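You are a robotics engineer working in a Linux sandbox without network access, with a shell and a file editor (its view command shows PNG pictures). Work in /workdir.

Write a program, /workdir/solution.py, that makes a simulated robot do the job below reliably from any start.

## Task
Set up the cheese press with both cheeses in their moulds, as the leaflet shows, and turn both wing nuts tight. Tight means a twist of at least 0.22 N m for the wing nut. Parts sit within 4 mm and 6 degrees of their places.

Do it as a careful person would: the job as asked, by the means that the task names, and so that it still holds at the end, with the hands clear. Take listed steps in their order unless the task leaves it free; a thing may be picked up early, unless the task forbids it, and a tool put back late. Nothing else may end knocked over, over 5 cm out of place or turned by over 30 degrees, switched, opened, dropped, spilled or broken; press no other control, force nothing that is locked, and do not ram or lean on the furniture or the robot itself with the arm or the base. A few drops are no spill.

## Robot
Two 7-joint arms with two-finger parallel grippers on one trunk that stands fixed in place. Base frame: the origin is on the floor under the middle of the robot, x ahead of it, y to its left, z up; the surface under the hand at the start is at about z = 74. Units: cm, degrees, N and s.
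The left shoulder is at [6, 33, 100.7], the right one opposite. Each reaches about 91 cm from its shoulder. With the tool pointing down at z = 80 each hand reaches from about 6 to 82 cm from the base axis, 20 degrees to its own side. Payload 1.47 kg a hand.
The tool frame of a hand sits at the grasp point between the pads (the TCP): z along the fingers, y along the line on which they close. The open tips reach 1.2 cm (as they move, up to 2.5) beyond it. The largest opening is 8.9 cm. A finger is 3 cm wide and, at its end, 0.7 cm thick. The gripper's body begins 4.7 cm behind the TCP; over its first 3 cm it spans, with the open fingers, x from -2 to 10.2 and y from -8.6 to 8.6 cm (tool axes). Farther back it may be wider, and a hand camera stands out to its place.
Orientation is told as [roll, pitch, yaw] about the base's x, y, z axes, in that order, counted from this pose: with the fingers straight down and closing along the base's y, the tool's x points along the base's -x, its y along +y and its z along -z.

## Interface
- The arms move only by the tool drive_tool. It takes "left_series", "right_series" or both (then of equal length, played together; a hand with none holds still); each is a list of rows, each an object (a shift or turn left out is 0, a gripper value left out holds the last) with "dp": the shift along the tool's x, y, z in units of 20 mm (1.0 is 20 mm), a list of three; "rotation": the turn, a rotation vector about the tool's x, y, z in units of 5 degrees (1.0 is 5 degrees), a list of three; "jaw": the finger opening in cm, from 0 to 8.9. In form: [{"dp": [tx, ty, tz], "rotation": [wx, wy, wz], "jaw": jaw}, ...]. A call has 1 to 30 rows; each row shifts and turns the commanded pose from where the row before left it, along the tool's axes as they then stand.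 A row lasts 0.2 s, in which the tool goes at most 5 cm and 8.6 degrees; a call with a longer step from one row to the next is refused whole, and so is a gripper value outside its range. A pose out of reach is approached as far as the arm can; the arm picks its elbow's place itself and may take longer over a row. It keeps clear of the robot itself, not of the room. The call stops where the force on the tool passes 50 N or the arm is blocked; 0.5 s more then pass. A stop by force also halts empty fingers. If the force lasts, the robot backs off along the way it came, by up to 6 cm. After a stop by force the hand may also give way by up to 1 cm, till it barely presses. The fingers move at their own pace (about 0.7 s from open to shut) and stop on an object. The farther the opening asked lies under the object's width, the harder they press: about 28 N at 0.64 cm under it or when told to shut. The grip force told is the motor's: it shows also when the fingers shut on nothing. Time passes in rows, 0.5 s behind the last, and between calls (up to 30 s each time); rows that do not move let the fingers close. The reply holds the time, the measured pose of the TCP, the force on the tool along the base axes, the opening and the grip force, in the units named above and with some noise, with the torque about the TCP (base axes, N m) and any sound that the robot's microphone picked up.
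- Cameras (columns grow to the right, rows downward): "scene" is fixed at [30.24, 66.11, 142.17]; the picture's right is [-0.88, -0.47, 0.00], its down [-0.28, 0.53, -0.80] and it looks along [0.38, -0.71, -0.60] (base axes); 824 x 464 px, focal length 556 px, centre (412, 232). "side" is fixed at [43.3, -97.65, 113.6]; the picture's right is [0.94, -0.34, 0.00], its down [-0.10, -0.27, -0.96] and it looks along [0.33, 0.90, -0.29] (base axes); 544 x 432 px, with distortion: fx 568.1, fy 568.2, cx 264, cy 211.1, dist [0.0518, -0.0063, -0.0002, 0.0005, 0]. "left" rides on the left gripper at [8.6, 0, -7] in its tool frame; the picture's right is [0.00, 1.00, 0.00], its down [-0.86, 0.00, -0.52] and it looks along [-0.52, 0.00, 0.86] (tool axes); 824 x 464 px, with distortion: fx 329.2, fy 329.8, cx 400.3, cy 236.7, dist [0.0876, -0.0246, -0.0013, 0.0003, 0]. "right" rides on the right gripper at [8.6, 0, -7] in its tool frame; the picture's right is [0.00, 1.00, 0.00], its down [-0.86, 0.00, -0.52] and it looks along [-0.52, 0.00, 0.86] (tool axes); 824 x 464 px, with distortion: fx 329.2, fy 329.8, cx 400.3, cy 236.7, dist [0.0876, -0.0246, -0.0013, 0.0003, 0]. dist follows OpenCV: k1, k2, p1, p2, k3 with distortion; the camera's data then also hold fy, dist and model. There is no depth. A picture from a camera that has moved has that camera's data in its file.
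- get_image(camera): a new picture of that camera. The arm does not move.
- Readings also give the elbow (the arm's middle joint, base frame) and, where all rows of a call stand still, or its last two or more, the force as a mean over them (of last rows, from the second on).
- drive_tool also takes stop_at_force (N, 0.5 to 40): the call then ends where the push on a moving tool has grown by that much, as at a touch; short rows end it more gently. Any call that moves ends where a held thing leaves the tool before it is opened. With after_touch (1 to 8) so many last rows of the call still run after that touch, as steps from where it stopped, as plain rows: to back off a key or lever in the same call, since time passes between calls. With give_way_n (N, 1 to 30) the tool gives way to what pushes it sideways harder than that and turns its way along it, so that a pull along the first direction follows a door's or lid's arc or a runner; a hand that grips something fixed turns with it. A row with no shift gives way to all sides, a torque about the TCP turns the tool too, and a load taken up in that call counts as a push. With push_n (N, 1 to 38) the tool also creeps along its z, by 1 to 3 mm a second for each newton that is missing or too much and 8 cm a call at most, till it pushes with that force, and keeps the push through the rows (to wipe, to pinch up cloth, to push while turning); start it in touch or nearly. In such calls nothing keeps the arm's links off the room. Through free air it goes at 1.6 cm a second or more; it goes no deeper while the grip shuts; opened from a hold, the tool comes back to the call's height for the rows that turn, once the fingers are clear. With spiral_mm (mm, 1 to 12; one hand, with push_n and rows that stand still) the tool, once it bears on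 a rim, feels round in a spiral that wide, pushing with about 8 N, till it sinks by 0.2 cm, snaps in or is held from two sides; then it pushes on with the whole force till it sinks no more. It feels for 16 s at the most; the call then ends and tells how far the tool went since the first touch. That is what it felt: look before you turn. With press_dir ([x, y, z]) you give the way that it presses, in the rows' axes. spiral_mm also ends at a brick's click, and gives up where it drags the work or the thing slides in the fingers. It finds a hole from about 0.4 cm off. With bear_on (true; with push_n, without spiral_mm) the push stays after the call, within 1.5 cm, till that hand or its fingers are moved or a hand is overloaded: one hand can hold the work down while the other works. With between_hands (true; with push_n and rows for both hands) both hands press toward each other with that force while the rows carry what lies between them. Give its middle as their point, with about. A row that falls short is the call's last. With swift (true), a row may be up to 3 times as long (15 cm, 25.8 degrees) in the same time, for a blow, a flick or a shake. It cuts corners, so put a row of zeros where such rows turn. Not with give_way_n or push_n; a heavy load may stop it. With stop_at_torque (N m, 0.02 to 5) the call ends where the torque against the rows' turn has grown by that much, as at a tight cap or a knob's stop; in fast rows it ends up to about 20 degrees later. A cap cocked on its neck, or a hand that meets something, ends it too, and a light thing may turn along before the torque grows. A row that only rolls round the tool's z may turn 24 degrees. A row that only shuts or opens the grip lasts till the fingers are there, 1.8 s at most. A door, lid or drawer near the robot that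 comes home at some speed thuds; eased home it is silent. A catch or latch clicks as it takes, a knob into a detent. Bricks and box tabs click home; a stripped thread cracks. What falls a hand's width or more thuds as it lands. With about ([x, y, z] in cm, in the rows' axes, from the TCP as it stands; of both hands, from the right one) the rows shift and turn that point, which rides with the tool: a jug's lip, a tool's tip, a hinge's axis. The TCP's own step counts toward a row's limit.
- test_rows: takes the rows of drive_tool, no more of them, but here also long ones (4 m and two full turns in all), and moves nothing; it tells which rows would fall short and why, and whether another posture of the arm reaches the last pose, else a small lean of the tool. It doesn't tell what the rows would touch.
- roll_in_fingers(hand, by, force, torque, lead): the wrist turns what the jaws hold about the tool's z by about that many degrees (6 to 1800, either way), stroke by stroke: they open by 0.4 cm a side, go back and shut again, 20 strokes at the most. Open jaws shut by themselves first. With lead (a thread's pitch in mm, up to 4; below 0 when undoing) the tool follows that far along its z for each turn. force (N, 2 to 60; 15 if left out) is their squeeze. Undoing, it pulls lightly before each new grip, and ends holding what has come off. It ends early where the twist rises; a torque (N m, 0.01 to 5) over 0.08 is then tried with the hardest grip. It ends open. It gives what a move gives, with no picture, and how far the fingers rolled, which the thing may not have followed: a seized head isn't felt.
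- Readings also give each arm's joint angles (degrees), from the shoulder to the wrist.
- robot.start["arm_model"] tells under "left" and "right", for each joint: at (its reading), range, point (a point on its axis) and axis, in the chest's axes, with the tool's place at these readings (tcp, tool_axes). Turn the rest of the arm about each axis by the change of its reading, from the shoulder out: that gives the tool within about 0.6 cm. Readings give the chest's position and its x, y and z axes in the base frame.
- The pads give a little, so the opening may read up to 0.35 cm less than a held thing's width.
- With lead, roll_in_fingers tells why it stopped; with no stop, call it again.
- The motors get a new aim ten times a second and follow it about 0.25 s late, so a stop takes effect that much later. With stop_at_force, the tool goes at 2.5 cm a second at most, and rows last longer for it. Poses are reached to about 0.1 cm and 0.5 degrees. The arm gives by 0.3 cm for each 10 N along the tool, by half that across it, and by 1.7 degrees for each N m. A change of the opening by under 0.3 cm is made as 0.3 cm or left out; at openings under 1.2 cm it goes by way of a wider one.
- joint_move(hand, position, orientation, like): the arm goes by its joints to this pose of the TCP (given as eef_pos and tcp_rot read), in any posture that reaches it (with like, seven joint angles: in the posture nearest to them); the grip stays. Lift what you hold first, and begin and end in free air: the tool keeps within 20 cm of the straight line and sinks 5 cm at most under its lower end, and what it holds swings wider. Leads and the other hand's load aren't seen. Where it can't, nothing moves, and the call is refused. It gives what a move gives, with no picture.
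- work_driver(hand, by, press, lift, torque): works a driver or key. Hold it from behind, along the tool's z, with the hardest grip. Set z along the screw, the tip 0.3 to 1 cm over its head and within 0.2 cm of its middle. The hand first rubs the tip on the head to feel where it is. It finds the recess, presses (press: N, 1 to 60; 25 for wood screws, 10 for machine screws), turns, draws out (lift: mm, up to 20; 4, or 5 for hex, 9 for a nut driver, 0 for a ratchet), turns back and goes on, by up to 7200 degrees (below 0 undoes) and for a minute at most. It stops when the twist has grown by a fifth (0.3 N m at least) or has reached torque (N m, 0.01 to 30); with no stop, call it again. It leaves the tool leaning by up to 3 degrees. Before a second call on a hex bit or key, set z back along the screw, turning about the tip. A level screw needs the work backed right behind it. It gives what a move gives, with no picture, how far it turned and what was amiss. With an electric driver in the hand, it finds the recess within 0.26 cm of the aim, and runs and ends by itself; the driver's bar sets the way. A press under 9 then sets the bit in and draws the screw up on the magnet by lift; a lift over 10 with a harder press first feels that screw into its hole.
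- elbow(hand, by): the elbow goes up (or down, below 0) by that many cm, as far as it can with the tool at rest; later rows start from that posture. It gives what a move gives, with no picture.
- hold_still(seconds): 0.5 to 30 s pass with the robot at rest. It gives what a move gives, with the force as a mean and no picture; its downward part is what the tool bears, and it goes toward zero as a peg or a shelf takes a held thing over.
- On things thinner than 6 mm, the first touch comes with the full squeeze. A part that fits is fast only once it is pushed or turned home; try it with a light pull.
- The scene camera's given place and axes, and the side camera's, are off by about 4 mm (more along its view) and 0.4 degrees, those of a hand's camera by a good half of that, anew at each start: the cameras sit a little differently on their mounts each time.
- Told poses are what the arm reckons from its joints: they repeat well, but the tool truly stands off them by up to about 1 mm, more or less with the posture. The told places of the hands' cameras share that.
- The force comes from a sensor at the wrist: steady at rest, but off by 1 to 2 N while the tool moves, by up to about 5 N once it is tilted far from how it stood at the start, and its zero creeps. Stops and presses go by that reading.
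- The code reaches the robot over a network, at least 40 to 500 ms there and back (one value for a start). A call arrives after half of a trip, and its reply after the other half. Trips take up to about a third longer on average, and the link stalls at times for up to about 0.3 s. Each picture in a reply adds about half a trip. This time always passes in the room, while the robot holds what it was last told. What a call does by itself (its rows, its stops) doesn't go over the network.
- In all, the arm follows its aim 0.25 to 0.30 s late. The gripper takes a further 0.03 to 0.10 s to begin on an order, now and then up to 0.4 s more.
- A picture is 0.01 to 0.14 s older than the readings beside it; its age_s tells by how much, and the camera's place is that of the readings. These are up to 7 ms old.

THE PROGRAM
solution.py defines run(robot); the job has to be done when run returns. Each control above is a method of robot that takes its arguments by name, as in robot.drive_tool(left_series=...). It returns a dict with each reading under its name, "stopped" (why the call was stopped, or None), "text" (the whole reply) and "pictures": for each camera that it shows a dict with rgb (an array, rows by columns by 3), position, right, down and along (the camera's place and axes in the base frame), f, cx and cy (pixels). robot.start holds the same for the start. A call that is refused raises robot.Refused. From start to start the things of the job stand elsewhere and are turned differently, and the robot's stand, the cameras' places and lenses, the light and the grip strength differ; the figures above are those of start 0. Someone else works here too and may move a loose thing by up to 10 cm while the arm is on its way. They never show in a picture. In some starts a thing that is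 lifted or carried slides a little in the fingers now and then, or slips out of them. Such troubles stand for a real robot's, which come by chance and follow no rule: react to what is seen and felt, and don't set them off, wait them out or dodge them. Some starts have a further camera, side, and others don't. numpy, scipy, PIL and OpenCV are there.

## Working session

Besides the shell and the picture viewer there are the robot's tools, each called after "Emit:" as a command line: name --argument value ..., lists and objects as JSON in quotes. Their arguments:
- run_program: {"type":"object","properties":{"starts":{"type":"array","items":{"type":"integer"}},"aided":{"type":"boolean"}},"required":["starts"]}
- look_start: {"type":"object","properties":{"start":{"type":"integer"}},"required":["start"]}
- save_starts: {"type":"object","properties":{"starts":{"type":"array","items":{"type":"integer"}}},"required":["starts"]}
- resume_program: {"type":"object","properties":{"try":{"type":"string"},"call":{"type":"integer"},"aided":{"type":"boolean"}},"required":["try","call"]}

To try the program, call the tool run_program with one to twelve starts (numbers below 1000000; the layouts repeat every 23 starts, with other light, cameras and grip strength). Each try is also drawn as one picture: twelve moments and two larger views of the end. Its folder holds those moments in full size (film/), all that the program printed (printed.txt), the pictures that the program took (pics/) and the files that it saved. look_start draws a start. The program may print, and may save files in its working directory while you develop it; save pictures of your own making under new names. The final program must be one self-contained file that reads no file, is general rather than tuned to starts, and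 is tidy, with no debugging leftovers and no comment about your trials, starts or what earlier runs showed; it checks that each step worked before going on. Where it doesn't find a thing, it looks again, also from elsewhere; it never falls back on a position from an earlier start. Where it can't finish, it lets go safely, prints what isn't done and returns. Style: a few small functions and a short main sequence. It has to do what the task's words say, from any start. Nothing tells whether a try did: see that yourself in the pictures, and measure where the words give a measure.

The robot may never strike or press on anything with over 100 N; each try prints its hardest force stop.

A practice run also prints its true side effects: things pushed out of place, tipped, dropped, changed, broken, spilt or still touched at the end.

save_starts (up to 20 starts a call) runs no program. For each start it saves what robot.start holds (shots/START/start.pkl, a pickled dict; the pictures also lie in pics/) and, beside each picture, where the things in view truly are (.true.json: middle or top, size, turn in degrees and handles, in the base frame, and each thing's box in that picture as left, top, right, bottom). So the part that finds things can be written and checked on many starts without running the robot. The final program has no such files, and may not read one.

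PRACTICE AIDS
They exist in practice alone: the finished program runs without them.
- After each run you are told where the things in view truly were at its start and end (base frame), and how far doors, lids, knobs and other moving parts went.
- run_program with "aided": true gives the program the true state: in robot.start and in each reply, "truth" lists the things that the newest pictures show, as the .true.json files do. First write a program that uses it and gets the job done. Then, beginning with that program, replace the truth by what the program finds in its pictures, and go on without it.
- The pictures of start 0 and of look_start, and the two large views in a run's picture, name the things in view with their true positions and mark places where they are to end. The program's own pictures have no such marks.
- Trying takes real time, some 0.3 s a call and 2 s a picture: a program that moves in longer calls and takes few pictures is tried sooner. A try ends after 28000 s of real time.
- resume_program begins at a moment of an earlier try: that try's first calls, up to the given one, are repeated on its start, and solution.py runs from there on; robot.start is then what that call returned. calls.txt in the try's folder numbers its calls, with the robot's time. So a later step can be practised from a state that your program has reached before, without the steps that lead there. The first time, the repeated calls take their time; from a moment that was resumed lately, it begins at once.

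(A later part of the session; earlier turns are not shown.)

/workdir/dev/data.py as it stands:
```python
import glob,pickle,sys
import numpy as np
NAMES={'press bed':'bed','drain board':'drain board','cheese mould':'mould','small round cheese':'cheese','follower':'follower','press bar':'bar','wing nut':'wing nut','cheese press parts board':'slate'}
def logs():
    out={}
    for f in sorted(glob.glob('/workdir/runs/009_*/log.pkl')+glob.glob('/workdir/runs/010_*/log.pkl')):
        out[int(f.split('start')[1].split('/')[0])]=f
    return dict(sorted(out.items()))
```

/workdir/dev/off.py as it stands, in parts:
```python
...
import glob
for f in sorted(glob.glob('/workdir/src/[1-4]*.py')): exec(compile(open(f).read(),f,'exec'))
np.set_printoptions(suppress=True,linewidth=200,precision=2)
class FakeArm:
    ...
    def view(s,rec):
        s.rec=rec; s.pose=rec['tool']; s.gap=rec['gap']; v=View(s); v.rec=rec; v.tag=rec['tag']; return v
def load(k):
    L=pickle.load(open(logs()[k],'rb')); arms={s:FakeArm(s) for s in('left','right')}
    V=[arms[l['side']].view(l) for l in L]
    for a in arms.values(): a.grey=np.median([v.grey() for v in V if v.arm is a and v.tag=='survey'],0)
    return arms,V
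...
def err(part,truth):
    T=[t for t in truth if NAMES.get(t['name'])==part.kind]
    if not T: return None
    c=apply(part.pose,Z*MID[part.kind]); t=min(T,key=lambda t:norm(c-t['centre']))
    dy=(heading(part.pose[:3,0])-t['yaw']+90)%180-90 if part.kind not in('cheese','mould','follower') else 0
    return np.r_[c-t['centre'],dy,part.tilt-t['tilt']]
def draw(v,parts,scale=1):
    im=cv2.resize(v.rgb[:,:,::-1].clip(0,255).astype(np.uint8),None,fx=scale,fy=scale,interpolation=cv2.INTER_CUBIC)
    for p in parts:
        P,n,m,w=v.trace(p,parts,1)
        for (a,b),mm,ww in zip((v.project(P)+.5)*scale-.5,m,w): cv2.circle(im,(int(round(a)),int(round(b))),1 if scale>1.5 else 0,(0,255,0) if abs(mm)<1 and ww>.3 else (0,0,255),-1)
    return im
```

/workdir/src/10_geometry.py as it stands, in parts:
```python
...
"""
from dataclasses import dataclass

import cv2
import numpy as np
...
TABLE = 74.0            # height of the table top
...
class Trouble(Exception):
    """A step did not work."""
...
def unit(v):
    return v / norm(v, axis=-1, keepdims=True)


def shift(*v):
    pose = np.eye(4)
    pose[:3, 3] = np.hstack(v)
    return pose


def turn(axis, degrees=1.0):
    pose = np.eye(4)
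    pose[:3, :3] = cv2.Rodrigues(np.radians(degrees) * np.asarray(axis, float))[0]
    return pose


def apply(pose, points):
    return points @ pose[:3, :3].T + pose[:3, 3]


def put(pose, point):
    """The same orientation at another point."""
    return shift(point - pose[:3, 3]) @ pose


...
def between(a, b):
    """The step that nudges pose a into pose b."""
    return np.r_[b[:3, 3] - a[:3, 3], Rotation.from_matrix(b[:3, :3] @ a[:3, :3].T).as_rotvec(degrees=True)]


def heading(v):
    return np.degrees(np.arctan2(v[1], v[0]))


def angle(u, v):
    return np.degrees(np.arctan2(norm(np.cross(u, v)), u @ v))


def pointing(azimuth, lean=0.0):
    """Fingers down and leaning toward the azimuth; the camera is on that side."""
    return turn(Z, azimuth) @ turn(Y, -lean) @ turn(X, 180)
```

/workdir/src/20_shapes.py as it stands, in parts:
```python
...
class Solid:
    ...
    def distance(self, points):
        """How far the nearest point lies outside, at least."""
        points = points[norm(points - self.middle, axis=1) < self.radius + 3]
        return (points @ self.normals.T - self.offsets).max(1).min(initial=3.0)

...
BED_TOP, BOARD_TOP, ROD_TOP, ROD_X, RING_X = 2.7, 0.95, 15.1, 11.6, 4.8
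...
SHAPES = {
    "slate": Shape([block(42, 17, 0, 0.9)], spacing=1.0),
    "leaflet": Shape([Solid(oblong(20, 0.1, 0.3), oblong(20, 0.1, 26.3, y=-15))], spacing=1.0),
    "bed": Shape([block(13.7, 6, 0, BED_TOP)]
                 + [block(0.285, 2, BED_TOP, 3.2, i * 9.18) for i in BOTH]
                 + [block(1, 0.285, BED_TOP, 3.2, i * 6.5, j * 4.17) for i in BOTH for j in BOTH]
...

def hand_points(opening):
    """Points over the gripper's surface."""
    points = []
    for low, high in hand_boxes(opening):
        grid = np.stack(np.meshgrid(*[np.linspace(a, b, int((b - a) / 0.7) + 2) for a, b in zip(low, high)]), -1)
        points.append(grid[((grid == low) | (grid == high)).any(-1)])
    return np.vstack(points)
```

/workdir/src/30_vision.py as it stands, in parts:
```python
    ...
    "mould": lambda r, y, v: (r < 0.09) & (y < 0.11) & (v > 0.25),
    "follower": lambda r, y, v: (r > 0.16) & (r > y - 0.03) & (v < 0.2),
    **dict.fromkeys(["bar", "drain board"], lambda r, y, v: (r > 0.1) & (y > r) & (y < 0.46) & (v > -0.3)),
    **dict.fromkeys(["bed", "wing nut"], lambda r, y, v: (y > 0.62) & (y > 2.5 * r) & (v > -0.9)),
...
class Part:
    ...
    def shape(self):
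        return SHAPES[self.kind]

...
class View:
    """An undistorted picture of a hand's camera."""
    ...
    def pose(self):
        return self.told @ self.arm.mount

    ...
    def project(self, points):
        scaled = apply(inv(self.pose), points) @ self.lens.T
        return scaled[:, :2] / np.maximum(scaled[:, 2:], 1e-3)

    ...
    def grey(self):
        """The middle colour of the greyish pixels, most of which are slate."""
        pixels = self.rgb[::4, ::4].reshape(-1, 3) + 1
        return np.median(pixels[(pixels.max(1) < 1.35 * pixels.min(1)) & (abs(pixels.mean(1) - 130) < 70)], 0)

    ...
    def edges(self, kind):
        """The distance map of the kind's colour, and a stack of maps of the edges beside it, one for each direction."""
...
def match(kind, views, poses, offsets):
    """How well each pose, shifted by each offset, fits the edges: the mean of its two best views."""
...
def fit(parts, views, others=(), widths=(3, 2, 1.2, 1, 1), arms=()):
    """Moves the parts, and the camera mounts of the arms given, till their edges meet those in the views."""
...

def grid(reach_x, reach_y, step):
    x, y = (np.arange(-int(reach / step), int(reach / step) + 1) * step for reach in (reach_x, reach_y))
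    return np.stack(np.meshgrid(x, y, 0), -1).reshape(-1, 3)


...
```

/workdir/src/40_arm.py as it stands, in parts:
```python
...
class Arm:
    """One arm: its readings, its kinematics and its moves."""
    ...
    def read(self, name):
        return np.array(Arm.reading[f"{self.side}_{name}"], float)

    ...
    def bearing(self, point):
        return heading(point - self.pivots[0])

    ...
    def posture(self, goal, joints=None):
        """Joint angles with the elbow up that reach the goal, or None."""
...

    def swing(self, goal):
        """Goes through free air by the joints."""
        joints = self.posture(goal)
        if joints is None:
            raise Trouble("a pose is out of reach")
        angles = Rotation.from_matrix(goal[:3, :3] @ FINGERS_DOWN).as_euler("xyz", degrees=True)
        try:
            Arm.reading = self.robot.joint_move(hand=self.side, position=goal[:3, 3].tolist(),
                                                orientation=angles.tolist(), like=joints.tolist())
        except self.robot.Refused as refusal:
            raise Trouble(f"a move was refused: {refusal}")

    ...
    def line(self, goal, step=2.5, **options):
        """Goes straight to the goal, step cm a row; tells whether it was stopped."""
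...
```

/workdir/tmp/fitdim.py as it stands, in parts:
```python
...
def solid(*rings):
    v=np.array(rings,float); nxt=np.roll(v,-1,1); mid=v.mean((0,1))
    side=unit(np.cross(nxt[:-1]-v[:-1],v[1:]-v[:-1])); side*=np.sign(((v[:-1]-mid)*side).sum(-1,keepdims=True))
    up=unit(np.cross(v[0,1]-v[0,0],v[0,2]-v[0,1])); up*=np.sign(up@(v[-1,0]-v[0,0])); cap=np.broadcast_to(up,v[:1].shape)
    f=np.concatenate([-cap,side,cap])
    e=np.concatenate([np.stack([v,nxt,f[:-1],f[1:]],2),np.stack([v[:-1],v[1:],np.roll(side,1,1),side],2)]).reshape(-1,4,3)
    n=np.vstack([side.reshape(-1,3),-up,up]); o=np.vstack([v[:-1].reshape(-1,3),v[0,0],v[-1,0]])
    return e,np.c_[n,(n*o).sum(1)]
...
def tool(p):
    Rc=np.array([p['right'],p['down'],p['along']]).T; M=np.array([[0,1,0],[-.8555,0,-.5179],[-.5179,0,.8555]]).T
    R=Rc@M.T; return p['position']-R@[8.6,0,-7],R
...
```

```bash
cd /workdir; python3 - <<'E'
s=open('src/30_vision.py').read()
s=s[:s.index('def grid(')]+'''def grid(step, *reach):
    axes = [np.arange(-int(r / step), int(r / step) + 1) * step for r in reach]
    return np.stack(np.meshgrid(*axes), -1).reshape(-1, 3)


def best_fit(kind, views, poses, offsets, others, tries=4):
    """Fits the part from the best few matches and gives the fit that finds most of its edges."""
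    scores, found = match(kind, views, poses, offsets), []
    for _ in range(tries):
        i, j = np.unravel_index(scores.argmax(), scores.shape)
        scores[i, norm(offsets - offsets[j], axis=1) < 0.5] = 0
        found.append(Part(kind, shift(offsets[j]) @ poses[i]))
        fit(found[-1:], views, others)
    return max(found, key=lambda part: part.support)


def peaks(kind, views, poses, offsets, count, apart):
    """The best matches that lie apart from each other, as (score, part)."""
    scores, found = match(kind, views, poses, offsets), []
    for _ in range(count):
        i, j = np.unravel_index(scores.argmax(), scores.shape)
        found.append((scores[i, j], Part(kind, shift(offsets[j]) @ poses[i])))
        scores[:, norm(offsets - offsets[j], axis=1) < apart] = 0
    return found


'''
open('src/30_vision.py','w').write(s)
E
cat > tmp/t7.py <<'E'
exec(open('dev/off.py').read())
ims=[]
for k in map(int,sys.argv[2:]):
    arms,V=load(k); M,P=pickle.load(open(f'tmp/cal_{k}.pkl','rb')); P=[Part(*p) for p in P]
    for s in arms: arms[s].mount=M[s]
    N=[v for v in V if v.tag=='nut']; groups={}
    for v in N:
        T=[t for t in v.rec['truth'] if t['name']=='wing nut']; i=np.argmin([norm(np.array(t['centre'][:2])-v.tool[:2,3]) for t in T]); groups.setdefault(i,[]).append(v)
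    for i,g in groups.items():
        t=[t for t in g[0].rec['truth'] if t['name']=='wing nut'][i]; c=np.array(t['centre'])+[.3,-.2,0]; c[2]=75.3
        poses=[shift(c)@turn(Z,y)@turn(X,p)@turn(Z,r)@shift(0,0,-1.2) for y in range(0,360,15) for p,r in((90,0),(90,17),(90,-17),(65,0),(125,0))]+[shift(c)@turn(Z,y)@shift(0,0,-1.2) for y in range(0,180,15)]
        row=[]
        for vs in (g[:1],g[:-1] if len(g)>2 else g):
            t0=time.time(); p=best_fit('wing nut',vs,poses,grid(.3,1,1,.9),P,6)
            print(k,len(vs),'%.1fs %.2f'%(time.time()-t0,p.support),err(p,vs[-1].rec['truth']),'tilt %.0f roll %.0f'%(p.tilt,90-angle(p.pose[:3,0],Z)),end=' || ')
        print()
        for v in (g+g)[:3]:
            a,b=v.project(apply(p.pose,Z*1.2)[None])[0].astype(int); im=cv2.copyMakeBorder(draw(v,[p],2),200,200,200,200,0); ims.append(im[2*b+200-100:2*b+200+100,2*a+200-100:2*a+200+100] if 0<a<824 and 0<b<464 else np.zeros((200,200,3),np.uint8))
while len(ims)%9: ims.append(ims[0]*0)
cv2.imwrite(sys.argv[1],np.vstack([np.hstack(ims[i:i+9]) for i in range(0,len(ims),9)]))
E
python3 tmp/t7.py tmp/a.png 1 3 4 5 6 10 > tmp/o1.txt & python3 tmp/t7.py tmp/b.png 12 14 15 17 19 20 21 > tmp/o2.txt; wait; cat tmp/o1.txt tmp/o2.txt | sed 's/  */ /g'
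```

```text
1 1 0.2s 0.90 [ 0.07 -0.1 -0.13 -0.38 -0.99] tilt 89 roll 0 || 1 2 0.4s 0.83 [ 0.06 -0.14 -0.19 -1. 2.49] tilt 92 roll 3 || 
1 1 0.2s 0.83 [-0.05 -0.05 -0.28 0.12 -0.87] tilt 130 roll -0 || 1 2 0.4s 0.80 [-0.05 -0.02 0.24 0.28 -0.52] tilt 130 roll 1 || 
3 1 0.2s 0.90 [-0.04 0.08 -0.11 0.31 -2.37] tilt 88 roll 0 || 3 2 0.4s 0.84 [ 0. 0.04 -0.03 0.06 3.32] tilt 93 roll 1 || 
3 1 0.2s 0.86 [-0.06 0.05 -0.03 0.16 -0.89] tilt 89 roll 1 || 3 2 0.4s 0.77 [-0.06 0.06 0.09 -0.26 -0.85] tilt 89 roll -2 || 
4 1 0.2s 0.88 [ 0.03 -0.04 -0.26 0.61 -1.97] tilt 88 roll 7 || 4 2 0.4s 0.71 [-0.01 -0.12 -0.01 -0.99 3.17] tilt 93 roll 14 || 
4 1 0.2s 0.77 [ 0.05 -0.03 -0.33 -2.49 -2.29] tilt 88 roll -13 || 4 2 0.4s 0.62 [ 0.12 -0.06 -0.05 0.18 -0.52] tilt 89 roll 1 || 
5 1 0.2s 0.89 [-0.04 -0.02 -0.18 -0.02 -0.9 ] tilt 89 roll -0 || 5 2 0.4s 0.87 [-0.04 -0.03 -0.11 -0.17 -1.15] tilt 89 roll -2 || 
5 1 0.2s 0.89 [-0.08 -0.02 -0.07 0.25 -0.99] tilt 89 roll -6 || 5 2 0.4s 0.80 [-0.08 -0.01 -0.08 0.17 0.78] tilt 91 roll 2 || 
6 1 0.2s 0.92 [ 0. -0.07 0.08 -0.07 -1.03] tilt 89 roll 7 || 6 2 0.4s 0.85 [ 0.01 -0.07 -0.2 0.37 -4.48] tilt 86 roll 6 || 
6 1 0.2s 0.87 [ 0.06 -0.09 0.07 -0.98 -0.7 ] tilt 89 roll 0 || 6 2 0.4s 0.78 [ 0.08 -0.05 0.29 -0.64 3.11] tilt 93 roll -3 || 
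10 1 0.2s 0.86 [ 0.03 0.03 -0.38 -0.12 -0.41] tilt 90 roll -14 || 10 2 0.4s 0.82 [-0.01 0.07 -0.08 -0.1 -0.22] tilt 90 roll -16 || 
10 1 0.2s 0.81 [-0.1 -0.04 -0.13 -0.78 -2.03] tilt 88 roll -2 || 10 3 0.6s 0.83 [-0.07 0.02 0.15 -0.48 -1.24] tilt 89 roll 1 || 
12 1 0.2s 0.84 [ 0.01 -0.05 -0.43 -0.07 -2.52] tilt 87 roll 12 || 12 2 0.4s 0.79 [ 0.03 -0.05 -0.15 0.19 -2.11] tilt 88 roll 15 || 
12 1 0.2s 0.79 [ 0.01 0.11 -0.07 0.04 1.43] tilt 91 roll 0 || 12 2 0.4s 0.73 [-0.03 0.04 0.2 -0.89 1.59] tilt 92 roll 3 || 
14 1 0.2s 0.90 [ 0.06 0.07 -0.06 0.19 -1.32] tilt 89 roll 6 || 14 2 0.4s 0.84 [ 0.02 0.05 0.11 -0.48 1.43] tilt 91 roll 4 || 
14 1 0.2s 0.91 [ 0.03 0.03 -0.07 0.61 -0.69] tilt 89 roll 0 || 14 2 0.4s 0.88 [ 0.03 0.04 -0.09 0.08 -1.48] tilt 89 roll -1 || 
15 1 0.2s 0.76 [-0.03 -0.01 -0.93 -0.44 6.79] tilt 90 roll -0 || 15 2 0.4s 0.75 [ 0.07 -0.03 0.29 -0.21 0.31] tilt 83 roll 3 || 
15 1 0.2s 0.91 [ 0.07 0.05 0.05 -0.11 -0.23] tilt 90 roll -5 || 15 2 0.4s 0.84 [0.08 0.06 0.05 0.14 1.26] tilt 91 roll -2 || 
17 1 0.2s 0.78 [ 0.03 -0.09 -0.15 -0.98 -0.11] tilt 90 roll -11 || 17 2 0.4s 0.82 [ 0.03 -0.08 -0.13 -0.51 -0.01] tilt 90 roll -16 || 
17 1 0.2s 0.89 [-0.12 -0.01 -0.39 -0.03 -0.99] tilt 89 roll 15 || 17 2 0.4s 0.81 [-0.09 0. 0.13 -0.33 1.14] tilt 91 roll 17 || 
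19 1 0.2s 0.87 [-0.08 -0.04 -0.2 -0.56 -1.07] tilt 89 roll -0 || 19 2 0.4s 0.80 [-0.06 -0.07 -0.26 -0.14 3.03] tilt 93 roll 0 || 
19 1 0.2s 0.81 [-0.05 -0.07 -0.14 0.21 -1.05] tilt 89 roll 17 || 19 2 0.4s 0.63 [-0. -0.04 -0.01 -0.95 2.37] tilt 92 roll 15 || 
20 1 0.2s 0.91 [-0. 0.01 -0.19 -0.37 -0.37] tilt 90 roll 1 || 20 2 0.3s 0.83 [ 0.04 0.03 0.23 -0.5 -1.02] tilt 89 roll -2 || 
20 1 0.2s 0.83 [ 0.02 -0.06 -0.31 -0.41 -0.04] tilt 90 roll -14 || 20 2 0.4s 0.70 [ 0.03 -0.04 0.29 -0.21 2.62] tilt 93 roll -19 || 
21 1 0.2s 0.89 [ 0.04 -0.05 0.01 0.24 -0.28] tilt 90 roll 0 || 21 2 0.3s 0.86 [ 0.03 -0.07 0.09 0.01 -1.02] tilt 89 roll -0 || 
21 1 0.2s 0.93 [-0.07 -0.02 0.09 -0.52 0.19] tilt 90 roll 5 || 21 2 0.3s 0.85 [-0.04 -0.01 -0.07 -0.82 0.56] tilt 91 roll -1 || 
```

View /workdir/tmp/b.png

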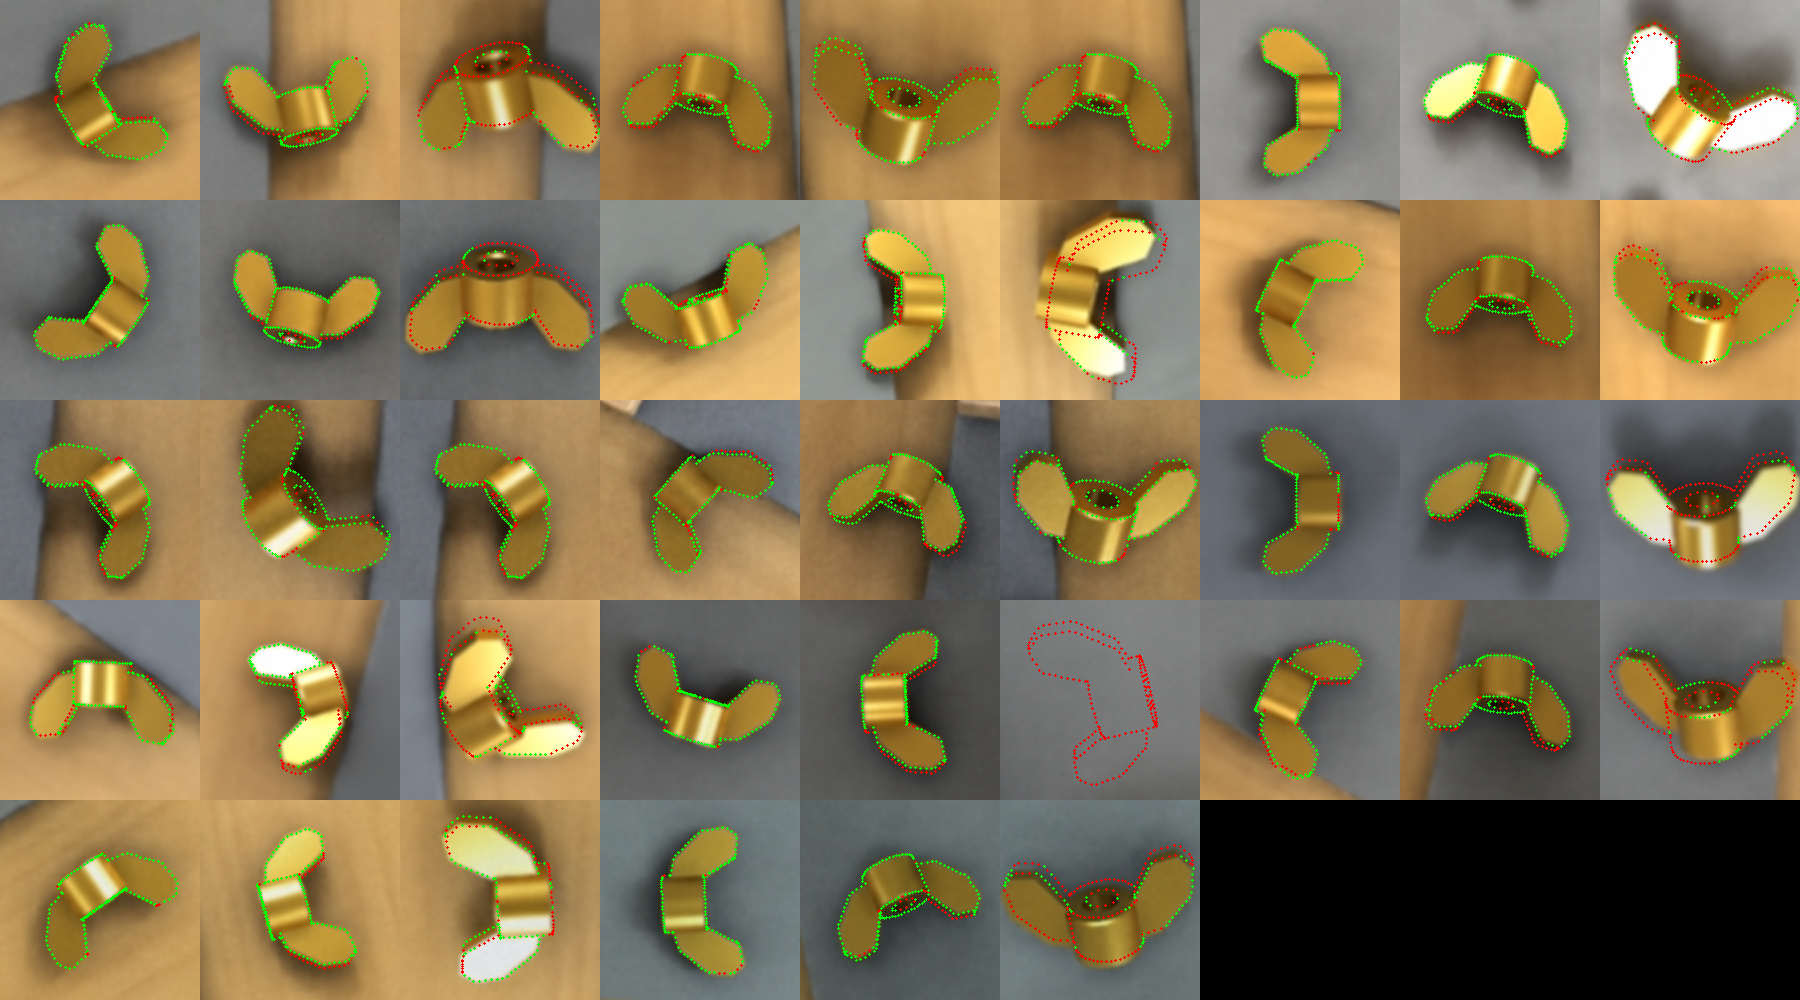

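```bash
cd /workdir; cat > tmp/t8.py <<'E'
exec(open('dev/off.py').read())
def mnt(a): return between(np.eye(4),a.mount)
class Own:
    def __init__(s,a): s.mount=a.mount.copy(); s.grey=a.grey
for k in map(int,sys.argv[1:]):
    arms,V=load(k); M,P=pickle.load(open(f'tmp/cal_{k}.pkl','rb')); P=[Part(*p) for p in P]
    for s in arms: arms[s].mount=M[s]
    A=list(arms.values()); print(k,*[mnt(a) for a in A])
    S=[v for v in V if v.tag=='survey']
    for t in V[0].rec['truth']:
        if t['name']=='wing nut':
            c=np.array(t['centre']); g=[v for v in V if v.tag=='nut' and norm(v.tool[:2,3]-c[:2])<8]
            poses=[shift(c)@turn(Z,y)@turn(X,p)@turn(Z,r)@shift(0,0,-1.2) for y in range(0,360,15) for p,r in((90,0),(90,17),(90,-17),(65,0),(125,0))]
            P.append(best_fit('wing nut',g[:2],poses,grid(.3,.6,.6,.3),P,4))
        if t['name']=='press bar':
            P.append(best_fit('bar',S,[shift(t['centre'])@shift(0,0,-.8)@turn(Z,t['yaw'])],grid(.2,.6,.6,.2),P,2))
    fit(P,V,P,(3,2,1.5,1,1),A); print('  all',*[mnt(a) for a in A])
    print('  ',*['%s %s'%(p.kind[:3],np.array2string(err(p,V[0].rec['truth'])[[0,1,2]],precision=2)) for p in P])
    D=[]
    for v in V:
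        base=v.arm; v.told=v.pose; own=Own(base); own.mount=np.eye(4); v.arm=own
    fit(P,V,P,(2,1.5,1,1),[v.arm for v in V])
    for v in V:
        d=mnt(v.arm); tgt=np.array([0,0,(v.eye[2]-76)/-v.pose[2,2]]); e=v.told[:3,:3]@(apply(v.arm.mount,tgt)-tgt); D.append(np.r_[e,v.told[:3,:3]@d[3:]])
    D=np.array(D); 
    for s in (0,1):
        i=[j for j,v in enumerate(V) if v.rec['side']==('left','right')[s]]; print('   mean',D[i].mean(0),'sd',D[i].std(0),'max',abs(D[i]-D[i].mean(0)).max(0))
E
python3 tmp/t8.py 1 6 > tmp/o1.txt & python3 tmp/t8.py 15 19 > tmp/o2.txt; wait; cat tmp/o1.txt tmp/o2.txt | sed 's/  */ /g'
```

```text
1 [-0.01 0.13 0.15 -0.34 0.21 -0.01] [ 0.23 -0.15 -0.18 0.02 -0.15 0.05]
 all [-0. 0.17 0.15 -0.3 0.18 -0.01] [ 0.16 -0.08 -0.24 0.08 -0.05 0.07]
 bed [-0.03 -0.08 0.03] dra [-0.04 -0.06 0.08] che [-0.01 -0.08 0.05] che [ 0.01 -0.05 0.06] mou [ 0. -0.06 0. ] mou [ 0.04 -0.06 -0. ] fol [-0.07 -0.09 -0.03] fol [-0.07 -0.07 -0.01] bar [-0.1 -0.07 0.11] win [ 0.04 -0.07 0.01] win [-0.1 -0.02 0.03]
 mean [-0.01 0.01 -0.05 0.09 0.04 -0.02] sd [0.03 0.05 0.08 0.24 0.09 0.04] max [0.05 0.08 0.22 0.56 0.14 0.11]
 mean [ 0.01 0. 0.05 -0.06 -0.04 0.04] sd [0.04 0.06 0.05 0.13 0.19 0.06] max [0.05 0.09 0.14 0.22 0.39 0.12]
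6 [ 0.09 0.09 -0.25 0. 0.14 0. ] [ 0.02 0.14 -0.36 -0.3 -0.1 -0.06]
 all [ 0.14 0.11 -0.23 0.06 0.04 0.05] [-0.02 0.19 -0.33 -0.28 -0.09 -0.03]
 bed [ 0.01 -0.11 0.17] dra [-0. -0.08 0.19] che [ 0.06 -0.06 0.11] che [ 0.08 -0.08 0.18] mou [ 0.05 -0.07 0.17] mou [ 0.03 -0.08 0.29] fol [-0.02 -0.11 0.08] fol [-0.02 -0.11 0.06] bar [-0.04 -0.11 0.21] win [-0. -0.1 0.04] win [ 0.02 -0.07 0.15]
 mean [-0.02 0.02 -0.02 0.14 0.05 -0.03] sd [0.04 0.08 0.04 0.17 0.25 0.12] max [0.09 0.15 0.1 0.27 0.41 0.25]
 mean [ 0.03 -0.02 0.02 -0.13 -0.06 0.05] sd [0.03 0.03 0.05 0.08 0.06 0.05] max [0.06 0.06 0.12 0.21 0.1 0.09]
15 [-0.27 -0.2 -0.02 -0.18 0.54 -0.11] [-0.01 -0.22 -0.18 -0.11 0.02 0.19]
 all [-0.19 -0.08 0. 0. 0.41 -0.19] [-0.02 -0.19 -0.15 -0.05 0.03 0.16]
 bed [0.03 0.06 0.17] dra [0.03 0.05 0.19] che [0.01 0.06 0.12] che [0. 0.06 0.12] mou [0.01 0.05 0.13] mou [0.02 0.06 0.09] fol [0.04 0.05 0.09] fol [0.04 0.05 0.05] bar [0.05 0.06 0.18] win [ 0.01 -0. 0.16] win [0.06 0.04 0.15]
 mean [ 0.01 0.06 0.02 0.04 0. -0. ] sd [0.05 0.03 0.05 0.15 0.18 0.09] max [0.12 0.05 0.1 0.31 0.25 0.2 ]
 mean [-0. -0.04 0.01 -0.04 0. 0.02] sd [0.05 0.03 0.03 0.08 0.2 0.04] max [0.08 0.06 0.07 0.22 0.61 0.08]
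19 [-0.01 0.12 0.06 0.09 -0.08 -0.03] [ 0.45 -0.04 0.32 0.23 0.09 -0.12]
 all [-0.07 0.05 -0.01 -0.02 -0.01 -0.05] [ 0.44 -0.12 0.32 0.16 0.03 -0.14]
 bed [-0.08 -0.07 0.07] dra [-0.08 -0.08 0.07] che [ 0.01 -0.1 0.03] che [ 0.03 -0.09 0.02] mou [-0.02 -0.08 0.05] mou [-0.05 -0.01 0.06] fol [-0.05 -0.01 -0.09] fol [-0.06 0. -0.03] bar [-0.05 0.02 0.08] win [-0.01 -0.02 -0.03] win [-0.01 -0.01 0.04]
 mean [ 0.01 0.05 -0.01 0.03 0.09 -0.01] sd [0.03 0.05 0.07 0.11 0.28 0.12] max [0.06 0.1 0.16 0.21 0.55 0.31]
 mean [ 0.01 -0.06 0.02 -0.02 -0.11 0.06] sd [0.04 0.05 0.05 0.07 0.16 0.04] max [0.06 0.08 0.08 0.16 0.26 0.08]
```

```bash
cd /workdir; cat > src/50_bench.py <<'E'
# ---------------------------------------------------------------- the bench

SAFE = 99.5             # a TCP this high carries any part over the rods
STOCK = {"slate": 1, "leaflet": 1, "bed": 1, "drain board": 1, "cheese": 2, "mould": 2, "follower": 2, "bar": 1,
         "wing nut": 2}
ROUND = ("cheese", "mould", "follower")
SEEN = {"slate": 0.4, "leaflet": 0.3, "bed": 0.3}       # the support that counts as seen; else 0.5


def seen(part):
    return part.support > SEEN.get(part.kind, 0.5)


def attitudes(kind, fallen):
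    """The ways in which a kind can rest, at the origin and on the plane z = 0."""
    yaws = {"slate": range(78, 103), "leaflet": range(74, 107, 2), "bar": range(0, 180, 3), "wing nut": range(0, 180, 20)}
    turns = [turn(Z, yaw) for yaw in ([0] if kind in ROUND else yaws.get(kind, range(0, 180, 4)))]
    if kind == "wing nut" or (fallen and kind in ROUND):
        sides = {"wing nut": [(90, 0), (90, 17), (90, -17), (125, 0)][:4 if fallen else 1], "follower": [(110, 0)]}
        turns += [turn(Z, yaw) @ turn(X, pitch) @ turn(Z, roll)
                  for yaw in range(0, 360, 15) for pitch, roll in sides.get(kind, [(90, 0)])]
    clouds = [apply(pose, SHAPES[kind].points) for pose in turns]
    return [shift(-cloud[:, :2].mean(0), -cloud[:, 2].min()) @ pose for pose, cloud in zip(turns, clouds)]


def aim(point, azimuth, lean, distance):
    """The tool pose whose camera has the point at that distance, just above the middle of its picture."""
    return put(pointing(azimuth, lean), point) @ shift(distance * np.array([0.44, 0, -0.9]) - [8.6, 0, -7])


class Bench:
    """Both arms, and where everything is believed to be."""

    def __init__(self, robot):
        self.arms = [Arm(robot, side) for side in ("left", "right")]
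        self.parts = []

    def all(self, kind):
        return [part for part in self.parts if part.kind == kind]

    def one(self, kind):
        return self.all(kind)[0]

    # ---- moving about

    def rise(self, arm):
        """Straight up to the safe height."""
        goal = arm.hover(arm.pose)
        if arm.pose[2, 3] < SAFE - 1 and goal is not None:
            arm.line(goal)

    def park(self, arm):
        home = put(pointing(0), np.array([36, 42 * arm.sign, 106]))
        if norm(between(arm.pose, home)[:3]) > 3:
            self.rise(arm)
            arm.swing(home)

    def travel(self, arm, goal):
        """To a pose, by way of the safe height, with the other arm out of the way."""
        self.park(self.arms[1 - self.arms.index(arm)])
        self.rise(arm)
        above = arm.hover(goal)
        if above is None:
            raise Trouble("a pose is out of reach")
        arm.swing(above)
        if goal[2, 3] < SAFE and arm.line(goal):
            raise Trouble(Arm.reading["stopped"])

    def crowding(self, tool, opening, without=(), load=None):
        """A cost for how near the hand, and its load, come to things; infinite where they would touch."""
        points = apply(tool, hand_points(round(opening, 1)) if load is None else
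                       np.vstack([hand_points(round(opening, 1)), load]))
        room = [points[:, 2].min() - TABLE]
        for part in self.parts:
            if part not in without:
                local = apply(inv(part.pose), points)
                room += [solid.distance(local) for solid in part.shape.solids]
                if part.kind == "slate":        # what stands beyond the ends of the table is not known
                    room.append(np.maximum(53 - abs(local[:, 0]), local[:, 2] - 18).min())
        return np.inf if min(room) < 0.15 else (np.maximum(1.5 - np.array(room), 0) ** 2).sum()

    # ---- finding things

    def view_over(self, arm, point, azimuth, lean=30, distance=40):
        self.travel(arm, arm.hover(aim(point, azimuth, lean, distance), 97))
        return View(arm)

    def overview(self, step_aside):
        """Pictures of the whole table from above."""
        return [self.view_over(arm, np.array([x + step_aside, (y - step_aside) * arm.sign, TABLE]), azimuth * arm.sign)
                for arm in self.arms for x, y, azimuth in ((51, 32, 0), (51, 8, 0), (64, 10, -45), (66, 30, 50))]

    def candidates(self, kind, views, middle, reach, fallen=False):
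        """Fits at the places that look most like the kind and that no known part explains, the best first."""
        heights = [-0.9] if kind in ("slate", "leaflet") else [-0.9, 0, 2.7] if fallen else [0]
        offsets = np.vstack([grid(0.6, *reach, 0) + [0, 0, z] for z in heights])
        for part in self.parts:
            if part.kind == kind or (part.kind, kind) == ("bed", "wing nut") and not fallen:
                local = apply(inv(part.pose), offsets + [*middle[:2], TABLE + 0.9])
                offsets = offsets[(abs(local[:, :2]) > abs(part.shape.points[:, :2]).max(0)).any(1)
                                  if part.kind == "bed" else norm(local[:, :2], axis=1) > 3]
        poses = [shift(*middle[:2], TABLE + 0.9) @ pose for pose in attitudes(kind, fallen)]
        scores, found = match(kind, views, poses, offsets), []
        for _ in range(3):
            i, j = np.unravel_index(scores.argmax(), scores.shape)
            part = Part(kind, shift(offsets[j]) @ poses[i])
            self.refit(part, sorted(views, key=lambda view: angle(part.at - view.eye, view.pose[:3, 2] - 0.2 * view.pose[:3, 1]))[:3], 0.9)
            found.append((scores[i, j] * part.support, part))
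            scores[:, norm((offsets - offsets[j])[:, :2], axis=1) < 3] = 0
        return [part for _, part in sorted(found, key=lambda pair: -pair[0])]

    def refit(self, part, views, reach=0.45, axis=Z, swing=0):
        """Fits the part anew near its believed pose; tells whether it is seen there."""
        middle = apply(part.pose, part.shape.points.mean(0))
        poses = [shift(middle) @ turn(axis, a) @ shift(-middle) @ part.pose for a in np.arange(-swing, swing + 1, 4)]
        others = [other for other in self.parts if other is not part]
        best = best_fit(part.kind, views, poses, grid(reach / 3.01, reach, reach, reach * 0.7), others)
        fit([part], views, others)
        if best.support > part.support + 0.02:
            part.pose, part.support = best.pose, best.support
        return seen(part)

    def take_stock(self, kinds, views):
        for kind in kinds:
            while len(self.all(kind)) < STOCK[kind]:
                found = self.candidates(kind, views, np.array([62, -3]), (28, 58))[0]
                if found.support < 0.25:
                    break
                self.parts.append(found)

    def calibrate(self, views):
        """Finds how each camera sits on its hand, from pictures of the bed and the drain board with the hand turned."""
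        bed = self.one("bed")
        for arm in self.arms[::-1]:
            views = views + [self.view_over(arm, bed.at + BED_TOP * Z, arm.bearing(bed.at) + twist, lean, 28)
                             for twist, lean in ((-80, 15), (0, 45), (80, 15))]
        fit(self.parts, views, self.parts, (5, 4, 3, 2, 1.5, 1, 1), self.arms)
        for part in self.parts:
            self.refit(part, views)
        fit(self.parts, views, self.parts, (2, 1.5, 1, 1), self.arms)

    def survey(self):
        calibrated = False
        for step_aside in (0, -6, 6):
            views = self.overview(step_aside)
            for arm in self.arms:
                arm.grey = np.median([view.grey() for view in views if view.arm is arm], 0)
            self.take_stock(["bed", "drain board"], views)
            if not calibrated and len(self.parts) == 2:
                self.calibrate(views)
                calibrated = True
            if calibrated:
                self.take_stock(STOCK, views)
            missing = [kind for kind in STOCK if len(self.all(kind)) < STOCK[kind]]
            if not missing:
                return
        raise Trouble("not found: " + ", ".join(missing))


E
python3 - <<'E'
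s=open('src/30_vision.py').read()
s=s[:s.index('def peaks(')]
open('src/30_vision.py','w').write(s)
s=open('src/20_shapes.py').read()
s=s.replace("def hand_points(opening):","@cache\ndef hand_points(opening):")
open('src/20_shapes.py','w').write(s)
s=open('src/10_geometry.py').read()
s=s.replace("from dataclasses import dataclass\n","from dataclasses import dataclass\nfrom functools import cache\n")
open('src/10_geometry.py','w').write(s)
s=open('src/40_arm.py').read()
s=s.replace('''    def swing(self, goal):''','''    def hover(self, goal, height=None):
        """The goal raised to the safe height and drawn back till it is within reach, or None."""
        high = shift(0, 0, max((height or SAFE) - goal[2, 3], 0)) @ goal
        back = unit((self.pivots[0] - goal[:3, 3]) * [1, 1, 0])
        poses = (shift(back * cm) @ high for cm in (0, 2, 4, 6, 9, 12))
        return next((pose for pose in poses if self.posture(pose) is not None), None)

    def swing(self, goal):''')
open('src/40_arm.py','w').write(s)
s=open('dev/off.py').read()
s=s.replace("[1-4]*.py","[1-6]*.py")
open('dev/off.py','w').write(s)
E
cat > tmp/t9.py <<'E'
exec(open('dev/off.py').read())
for k in map(int,sys.argv[1:]):
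    arms,V=load(k); S=[v for v in V if v.tag=='survey']; B=[v for v in V if v.tag=='bed']; tr=S[0].rec['truth']
    b=Bench.__new__(Bench); b.parts=[]; b.arms=list(arms.values()); t=time.time()
    cand=Bench.candidates; runner={}
    def c2(s,kind,*a,**k):
        r=cand(s,kind,*a,**k); runner[id(r[0])]=r[1].support; return r
    b.candidates=lambda *a,**k: c2(b,*a,**k)
    b.take_stock(['bed','drain board'],S); t1=time.time(); s0=[round(p.support,2) for p in b.parts]
    views=S+B; fit(b.parts, views, b.parts, (5, 4, 3, 2, 1.5, 1, 1), b.arms)
    for part in b.parts: b.refit(part, views)
    fit(b.parts, views, b.parts, (2, 1.5, 1, 1), b.arms); t2=time.time()
    b.take_stock(STOCK,S)
    print(k,'%.0f %.0f %.0fs'%(t1-t,t2-t1,time.time()-t2),*s0,*['%s %.2f/%.2f %s'%(p.kind[:3],p.support,runner[id(p)],'(%.1f %.1f %.1f %.0f t%.0f)'%(*(p.at-b.one('slate').at),heading(p.pose[:3,0]),p.tilt) if err(p,tr) is None else '%.1f'%norm(err(p,tr)[:3])) for p in b.parts],flush=True)
E
export OMP_NUM_THREADS=1 OPENBLAS_NUM_THREADS=1; python3 tmp/t9.py 1 3 4 5 6 10 > tmp/o1.txt 2>&1 & python3 tmp/t9.py 12 14 15 17 19 20 21 > tmp/o2.txt 2>&1; wait; cat tmp/o1.txt tmp/o2.txt | sed 's/  */ /g'
```

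```text
1 7 5 13s 0.45 0.61 bed 0.63/0.11 0.1 dra 0.81/0.29 0.1 sla 0.91/0.73 (0.0 0.0 0.0 90 t0) lea 0.53/0.53 (18.3 -10.4 0.2 91 t2) che 0.94/0.96 0.1 che 0.96/0.58 0.1 mou 0.73/0.73 0.2 mou 0.73/0.39 0.2 fol 0.84/0.81 0.3 fol 0.81/0.36 0.2 bar 0.93/0.78 0.1 win 0.83/0.49 0.1 win 0.49/0.38 1.0
3 7 6 15s 0.38 0.72 bed 0.59/0.15 0.1 dra 0.81/0.45 0.1 sla 0.94/0.69 (0.0 0.0 0.0 88 t0) lea 0.59/0.52 (20.0 -5.1 -0.2 90 t1) che 0.95/0.96 0.2 che 0.96/0.46 0.2 mou 0.70/0.72 0.1 mou 0.72/0.37 0.3 fol 0.86/0.80 0.1 fol 0.80/0.51 0.1 bar 0.96/0.83 0.2 win 0.80/0.81 0.1 win 0.81/0.29 0.1
4 8 6 16s 0.53 0.58 bed 0.54/0.15 0.1 dra 0.75/0.42 0.2 sla 0.81/0.69 (0.0 0.0 0.0 91 t0) lea 0.51/0.55 (19.3 -0.4 -0.4 91 t3) che 0.94/0.88 0.2 che 0.88/0.14 0.1 mou 0.65/0.63 0.5 mou 0.63/0.34 0.3 fol 0.84/0.76 0.2 fol 0.76/0.40 0.3 bar 0.96/0.80 0.4 win 0.72/0.78 0.1 win 0.78/0.26 0.3
5 7 5 17s 0.61 0.74 bed 0.66/0.09 0.1 dra 0.83/0.32 0.1 sla 0.96/0.82 (0.0 0.0 0.0 90 t0) lea 0.45/0.24 (17.6 15.3 -0.2 96 t4) che 0.96/0.96 0.1 che 0.96/0.16 0.1 mou 0.90/0.83 0.1 mou 0.83/0.43 0.1 fol 0.82/0.77 0.2 fol 0.77/0.31 0.2 bar 0.97/0.81 0.0 win 0.80/0.83 0.1 win 0.83/0.25 0.0
6 9 5 16s 0.57 0.56 bed 0.57/0.12 0.2 dra 0.82/0.37 0.3 sla 0.88/0.78 0.3 lea 0.41/0.28 (16.9 10.5 -1.1 99 t1) che 0.95/0.81 0.2 che 0.81/0.93 0.3 mou 0.86/0.71 0.6 mou 0.71/0.42 0.9 fol 0.83/0.82 0.2 fol 0.82/0.48 0.2 bar 0.86/0.67 0.3 win 0.78/0.78 0.3 win 0.78/0.31 0.2
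10 9 6 16s 0.5 0.81 bed 0.65/0.08 0.0 dra 0.86/0.35 0.1 sla 0.92/0.74 (0.0 0.0 0.0 90 t0) lea 0.50/0.50 (19.5 -12.5 -0.2 91 t1) che 0.96/0.96 0.1 che 0.96/0.35 0.1 mou 0.88/0.88 0.1 mou 0.88/0.39 0.2 fol 0.79/0.80 0.1 fol 0.80/0.39 0.1 bar 0.88/0.70 0.1 win 0.77/0.78 0.1 win 0.78/0.32 0.1
12 7 5 14s 0.44 0.61 bed 0.63/0.10 0.1 dra 0.81/0.43 0.1 sla 0.94/0.78 (0.0 0.0 0.0 90 t0) lea 0.52/0.54 (18.4 -9.1 -0.4 93 t6) che 0.96/0.94 0.2 che 0.94/0.41 0.2 mou 0.85/0.85 0.2 mou 0.85/0.32 0.2 fol 0.81/0.85 0.0 fol 0.85/0.36 0.0 bar 0.96/0.78 0.2 win 0.80/0.71 0.0 win 0.71/0.36 0.1
14 7 5 15s 0.63 0.69 bed 0.71/0.13 0.1 dra 0.85/0.39 0.1 sla 0.94/0.71 (0.0 0.0 0.0 90 t0) lea 0.56/0.49 (18.2 -7.0 0.7 89 t4) che 0.96/0.96 0.1 che 0.96/0.56 0.1 mou 0.85/0.75 0.1 mou 0.75/0.33 0.1 fol 0.91/0.88 0.1 fol 0.88/0.69 0.1 bar 0.89/0.75 0.1 win 0.88/0.85 0.1 win 0.35/0.18 3.1
15 8 5 15s 0.7 0.78 bed 0.71/0.18 0.1 dra 0.86/0.37 0.2 sla 0.93/0.78 (0.0 0.0 0.0 90 t0) lea 0.25/0.24 (-10.0 -0.3 -0.3 91 t2) che 0.88/0.92 0.1 che 0.92/0.47 0.1 mou 0.89/0.89 0.2 mou 0.89/0.65 0.2 fol 0.90/0.22 0.1 fol 0.48/0.22 16.0 bar 0.90/0.75 0.1 win 0.81/0.84 0.2 win 0.84/0.32 0.2
17 8 6 16s 0.43 0.54 bed 0.64/0.27 0.1 dra 0.87/0.32 0.1 sla 0.92/0.68 (0.0 0.0 0.0 89 t0) lea 0.54/0.54 (18.5 11.5 -0.0 89 t3) che 0.96/0.96 0.2 che 0.96/0.24 0.2 mou 0.90/0.73 0.1 mou 0.73/0.45 0.2 fol 0.87/0.82 0.1 fol 0.82/0.52 0.0 bar 0.88/0.75 0.2 win 0.74/0.66 0.1 win 0.66/0.28 0.2
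19 9 5 18s 0.5 0.63 bed 0.57/0.10 0.1 dra 0.82/0.38 0.2 sla 0.95/0.83 0.1 lea 0.43/0.36 (18.3 19.8 -0.2 93 t6) che 0.96/0.95 0.2 che 0.95/0.09 0.2 mou 0.86/0.86 0.3 mou 0.86/0.48 0.2 fol 0.82/0.86 0.2 fol 0.86/0.22 0.1 bar 0.93/0.92 0.2 win 0.77/0.77 0.1 win 0.77/0.40 0.2
20 8 5 16s 0.55 0.74 bed 0.65/0.17 0.1 dra 0.86/0.36 0.0 sla 0.87/0.71 0.1 lea 0.82/0.63 (18.0 2.0 -0.5 89 t4) che 0.94/0.96 0.1 che 0.96/0.37 0.1 mou 0.84/0.87 0.1 mou 0.87/0.39 0.2 fol 0.87/0.84 0.2 fol 0.84/0.28 0.2 bar 0.98/0.81 0.0 win 0.85/0.85 0.1 win 0.85/0.36 0.1
21 7 5 14s 0.46 0.74 bed 0.65/0.11 0.1 dra 0.85/0.42 0.3 sla 0.95/0.70 (0.0 0.0 0.0 90 t0) lea 0.56/0.61 (18.0 -5.6 -0.7 89 t2) che 0.96/0.96 0.1 che 0.96/0.18 0.1 mou 0.87/0.87 0.3 mou 0.87/0.41 0.2 fol 0.88/0.93 0.2 fol 0.93/0.45 0.1 bar 0.87/0.71 0.2 win 0.79/0.83 0.2 win 0.36/0.23 2.6
```

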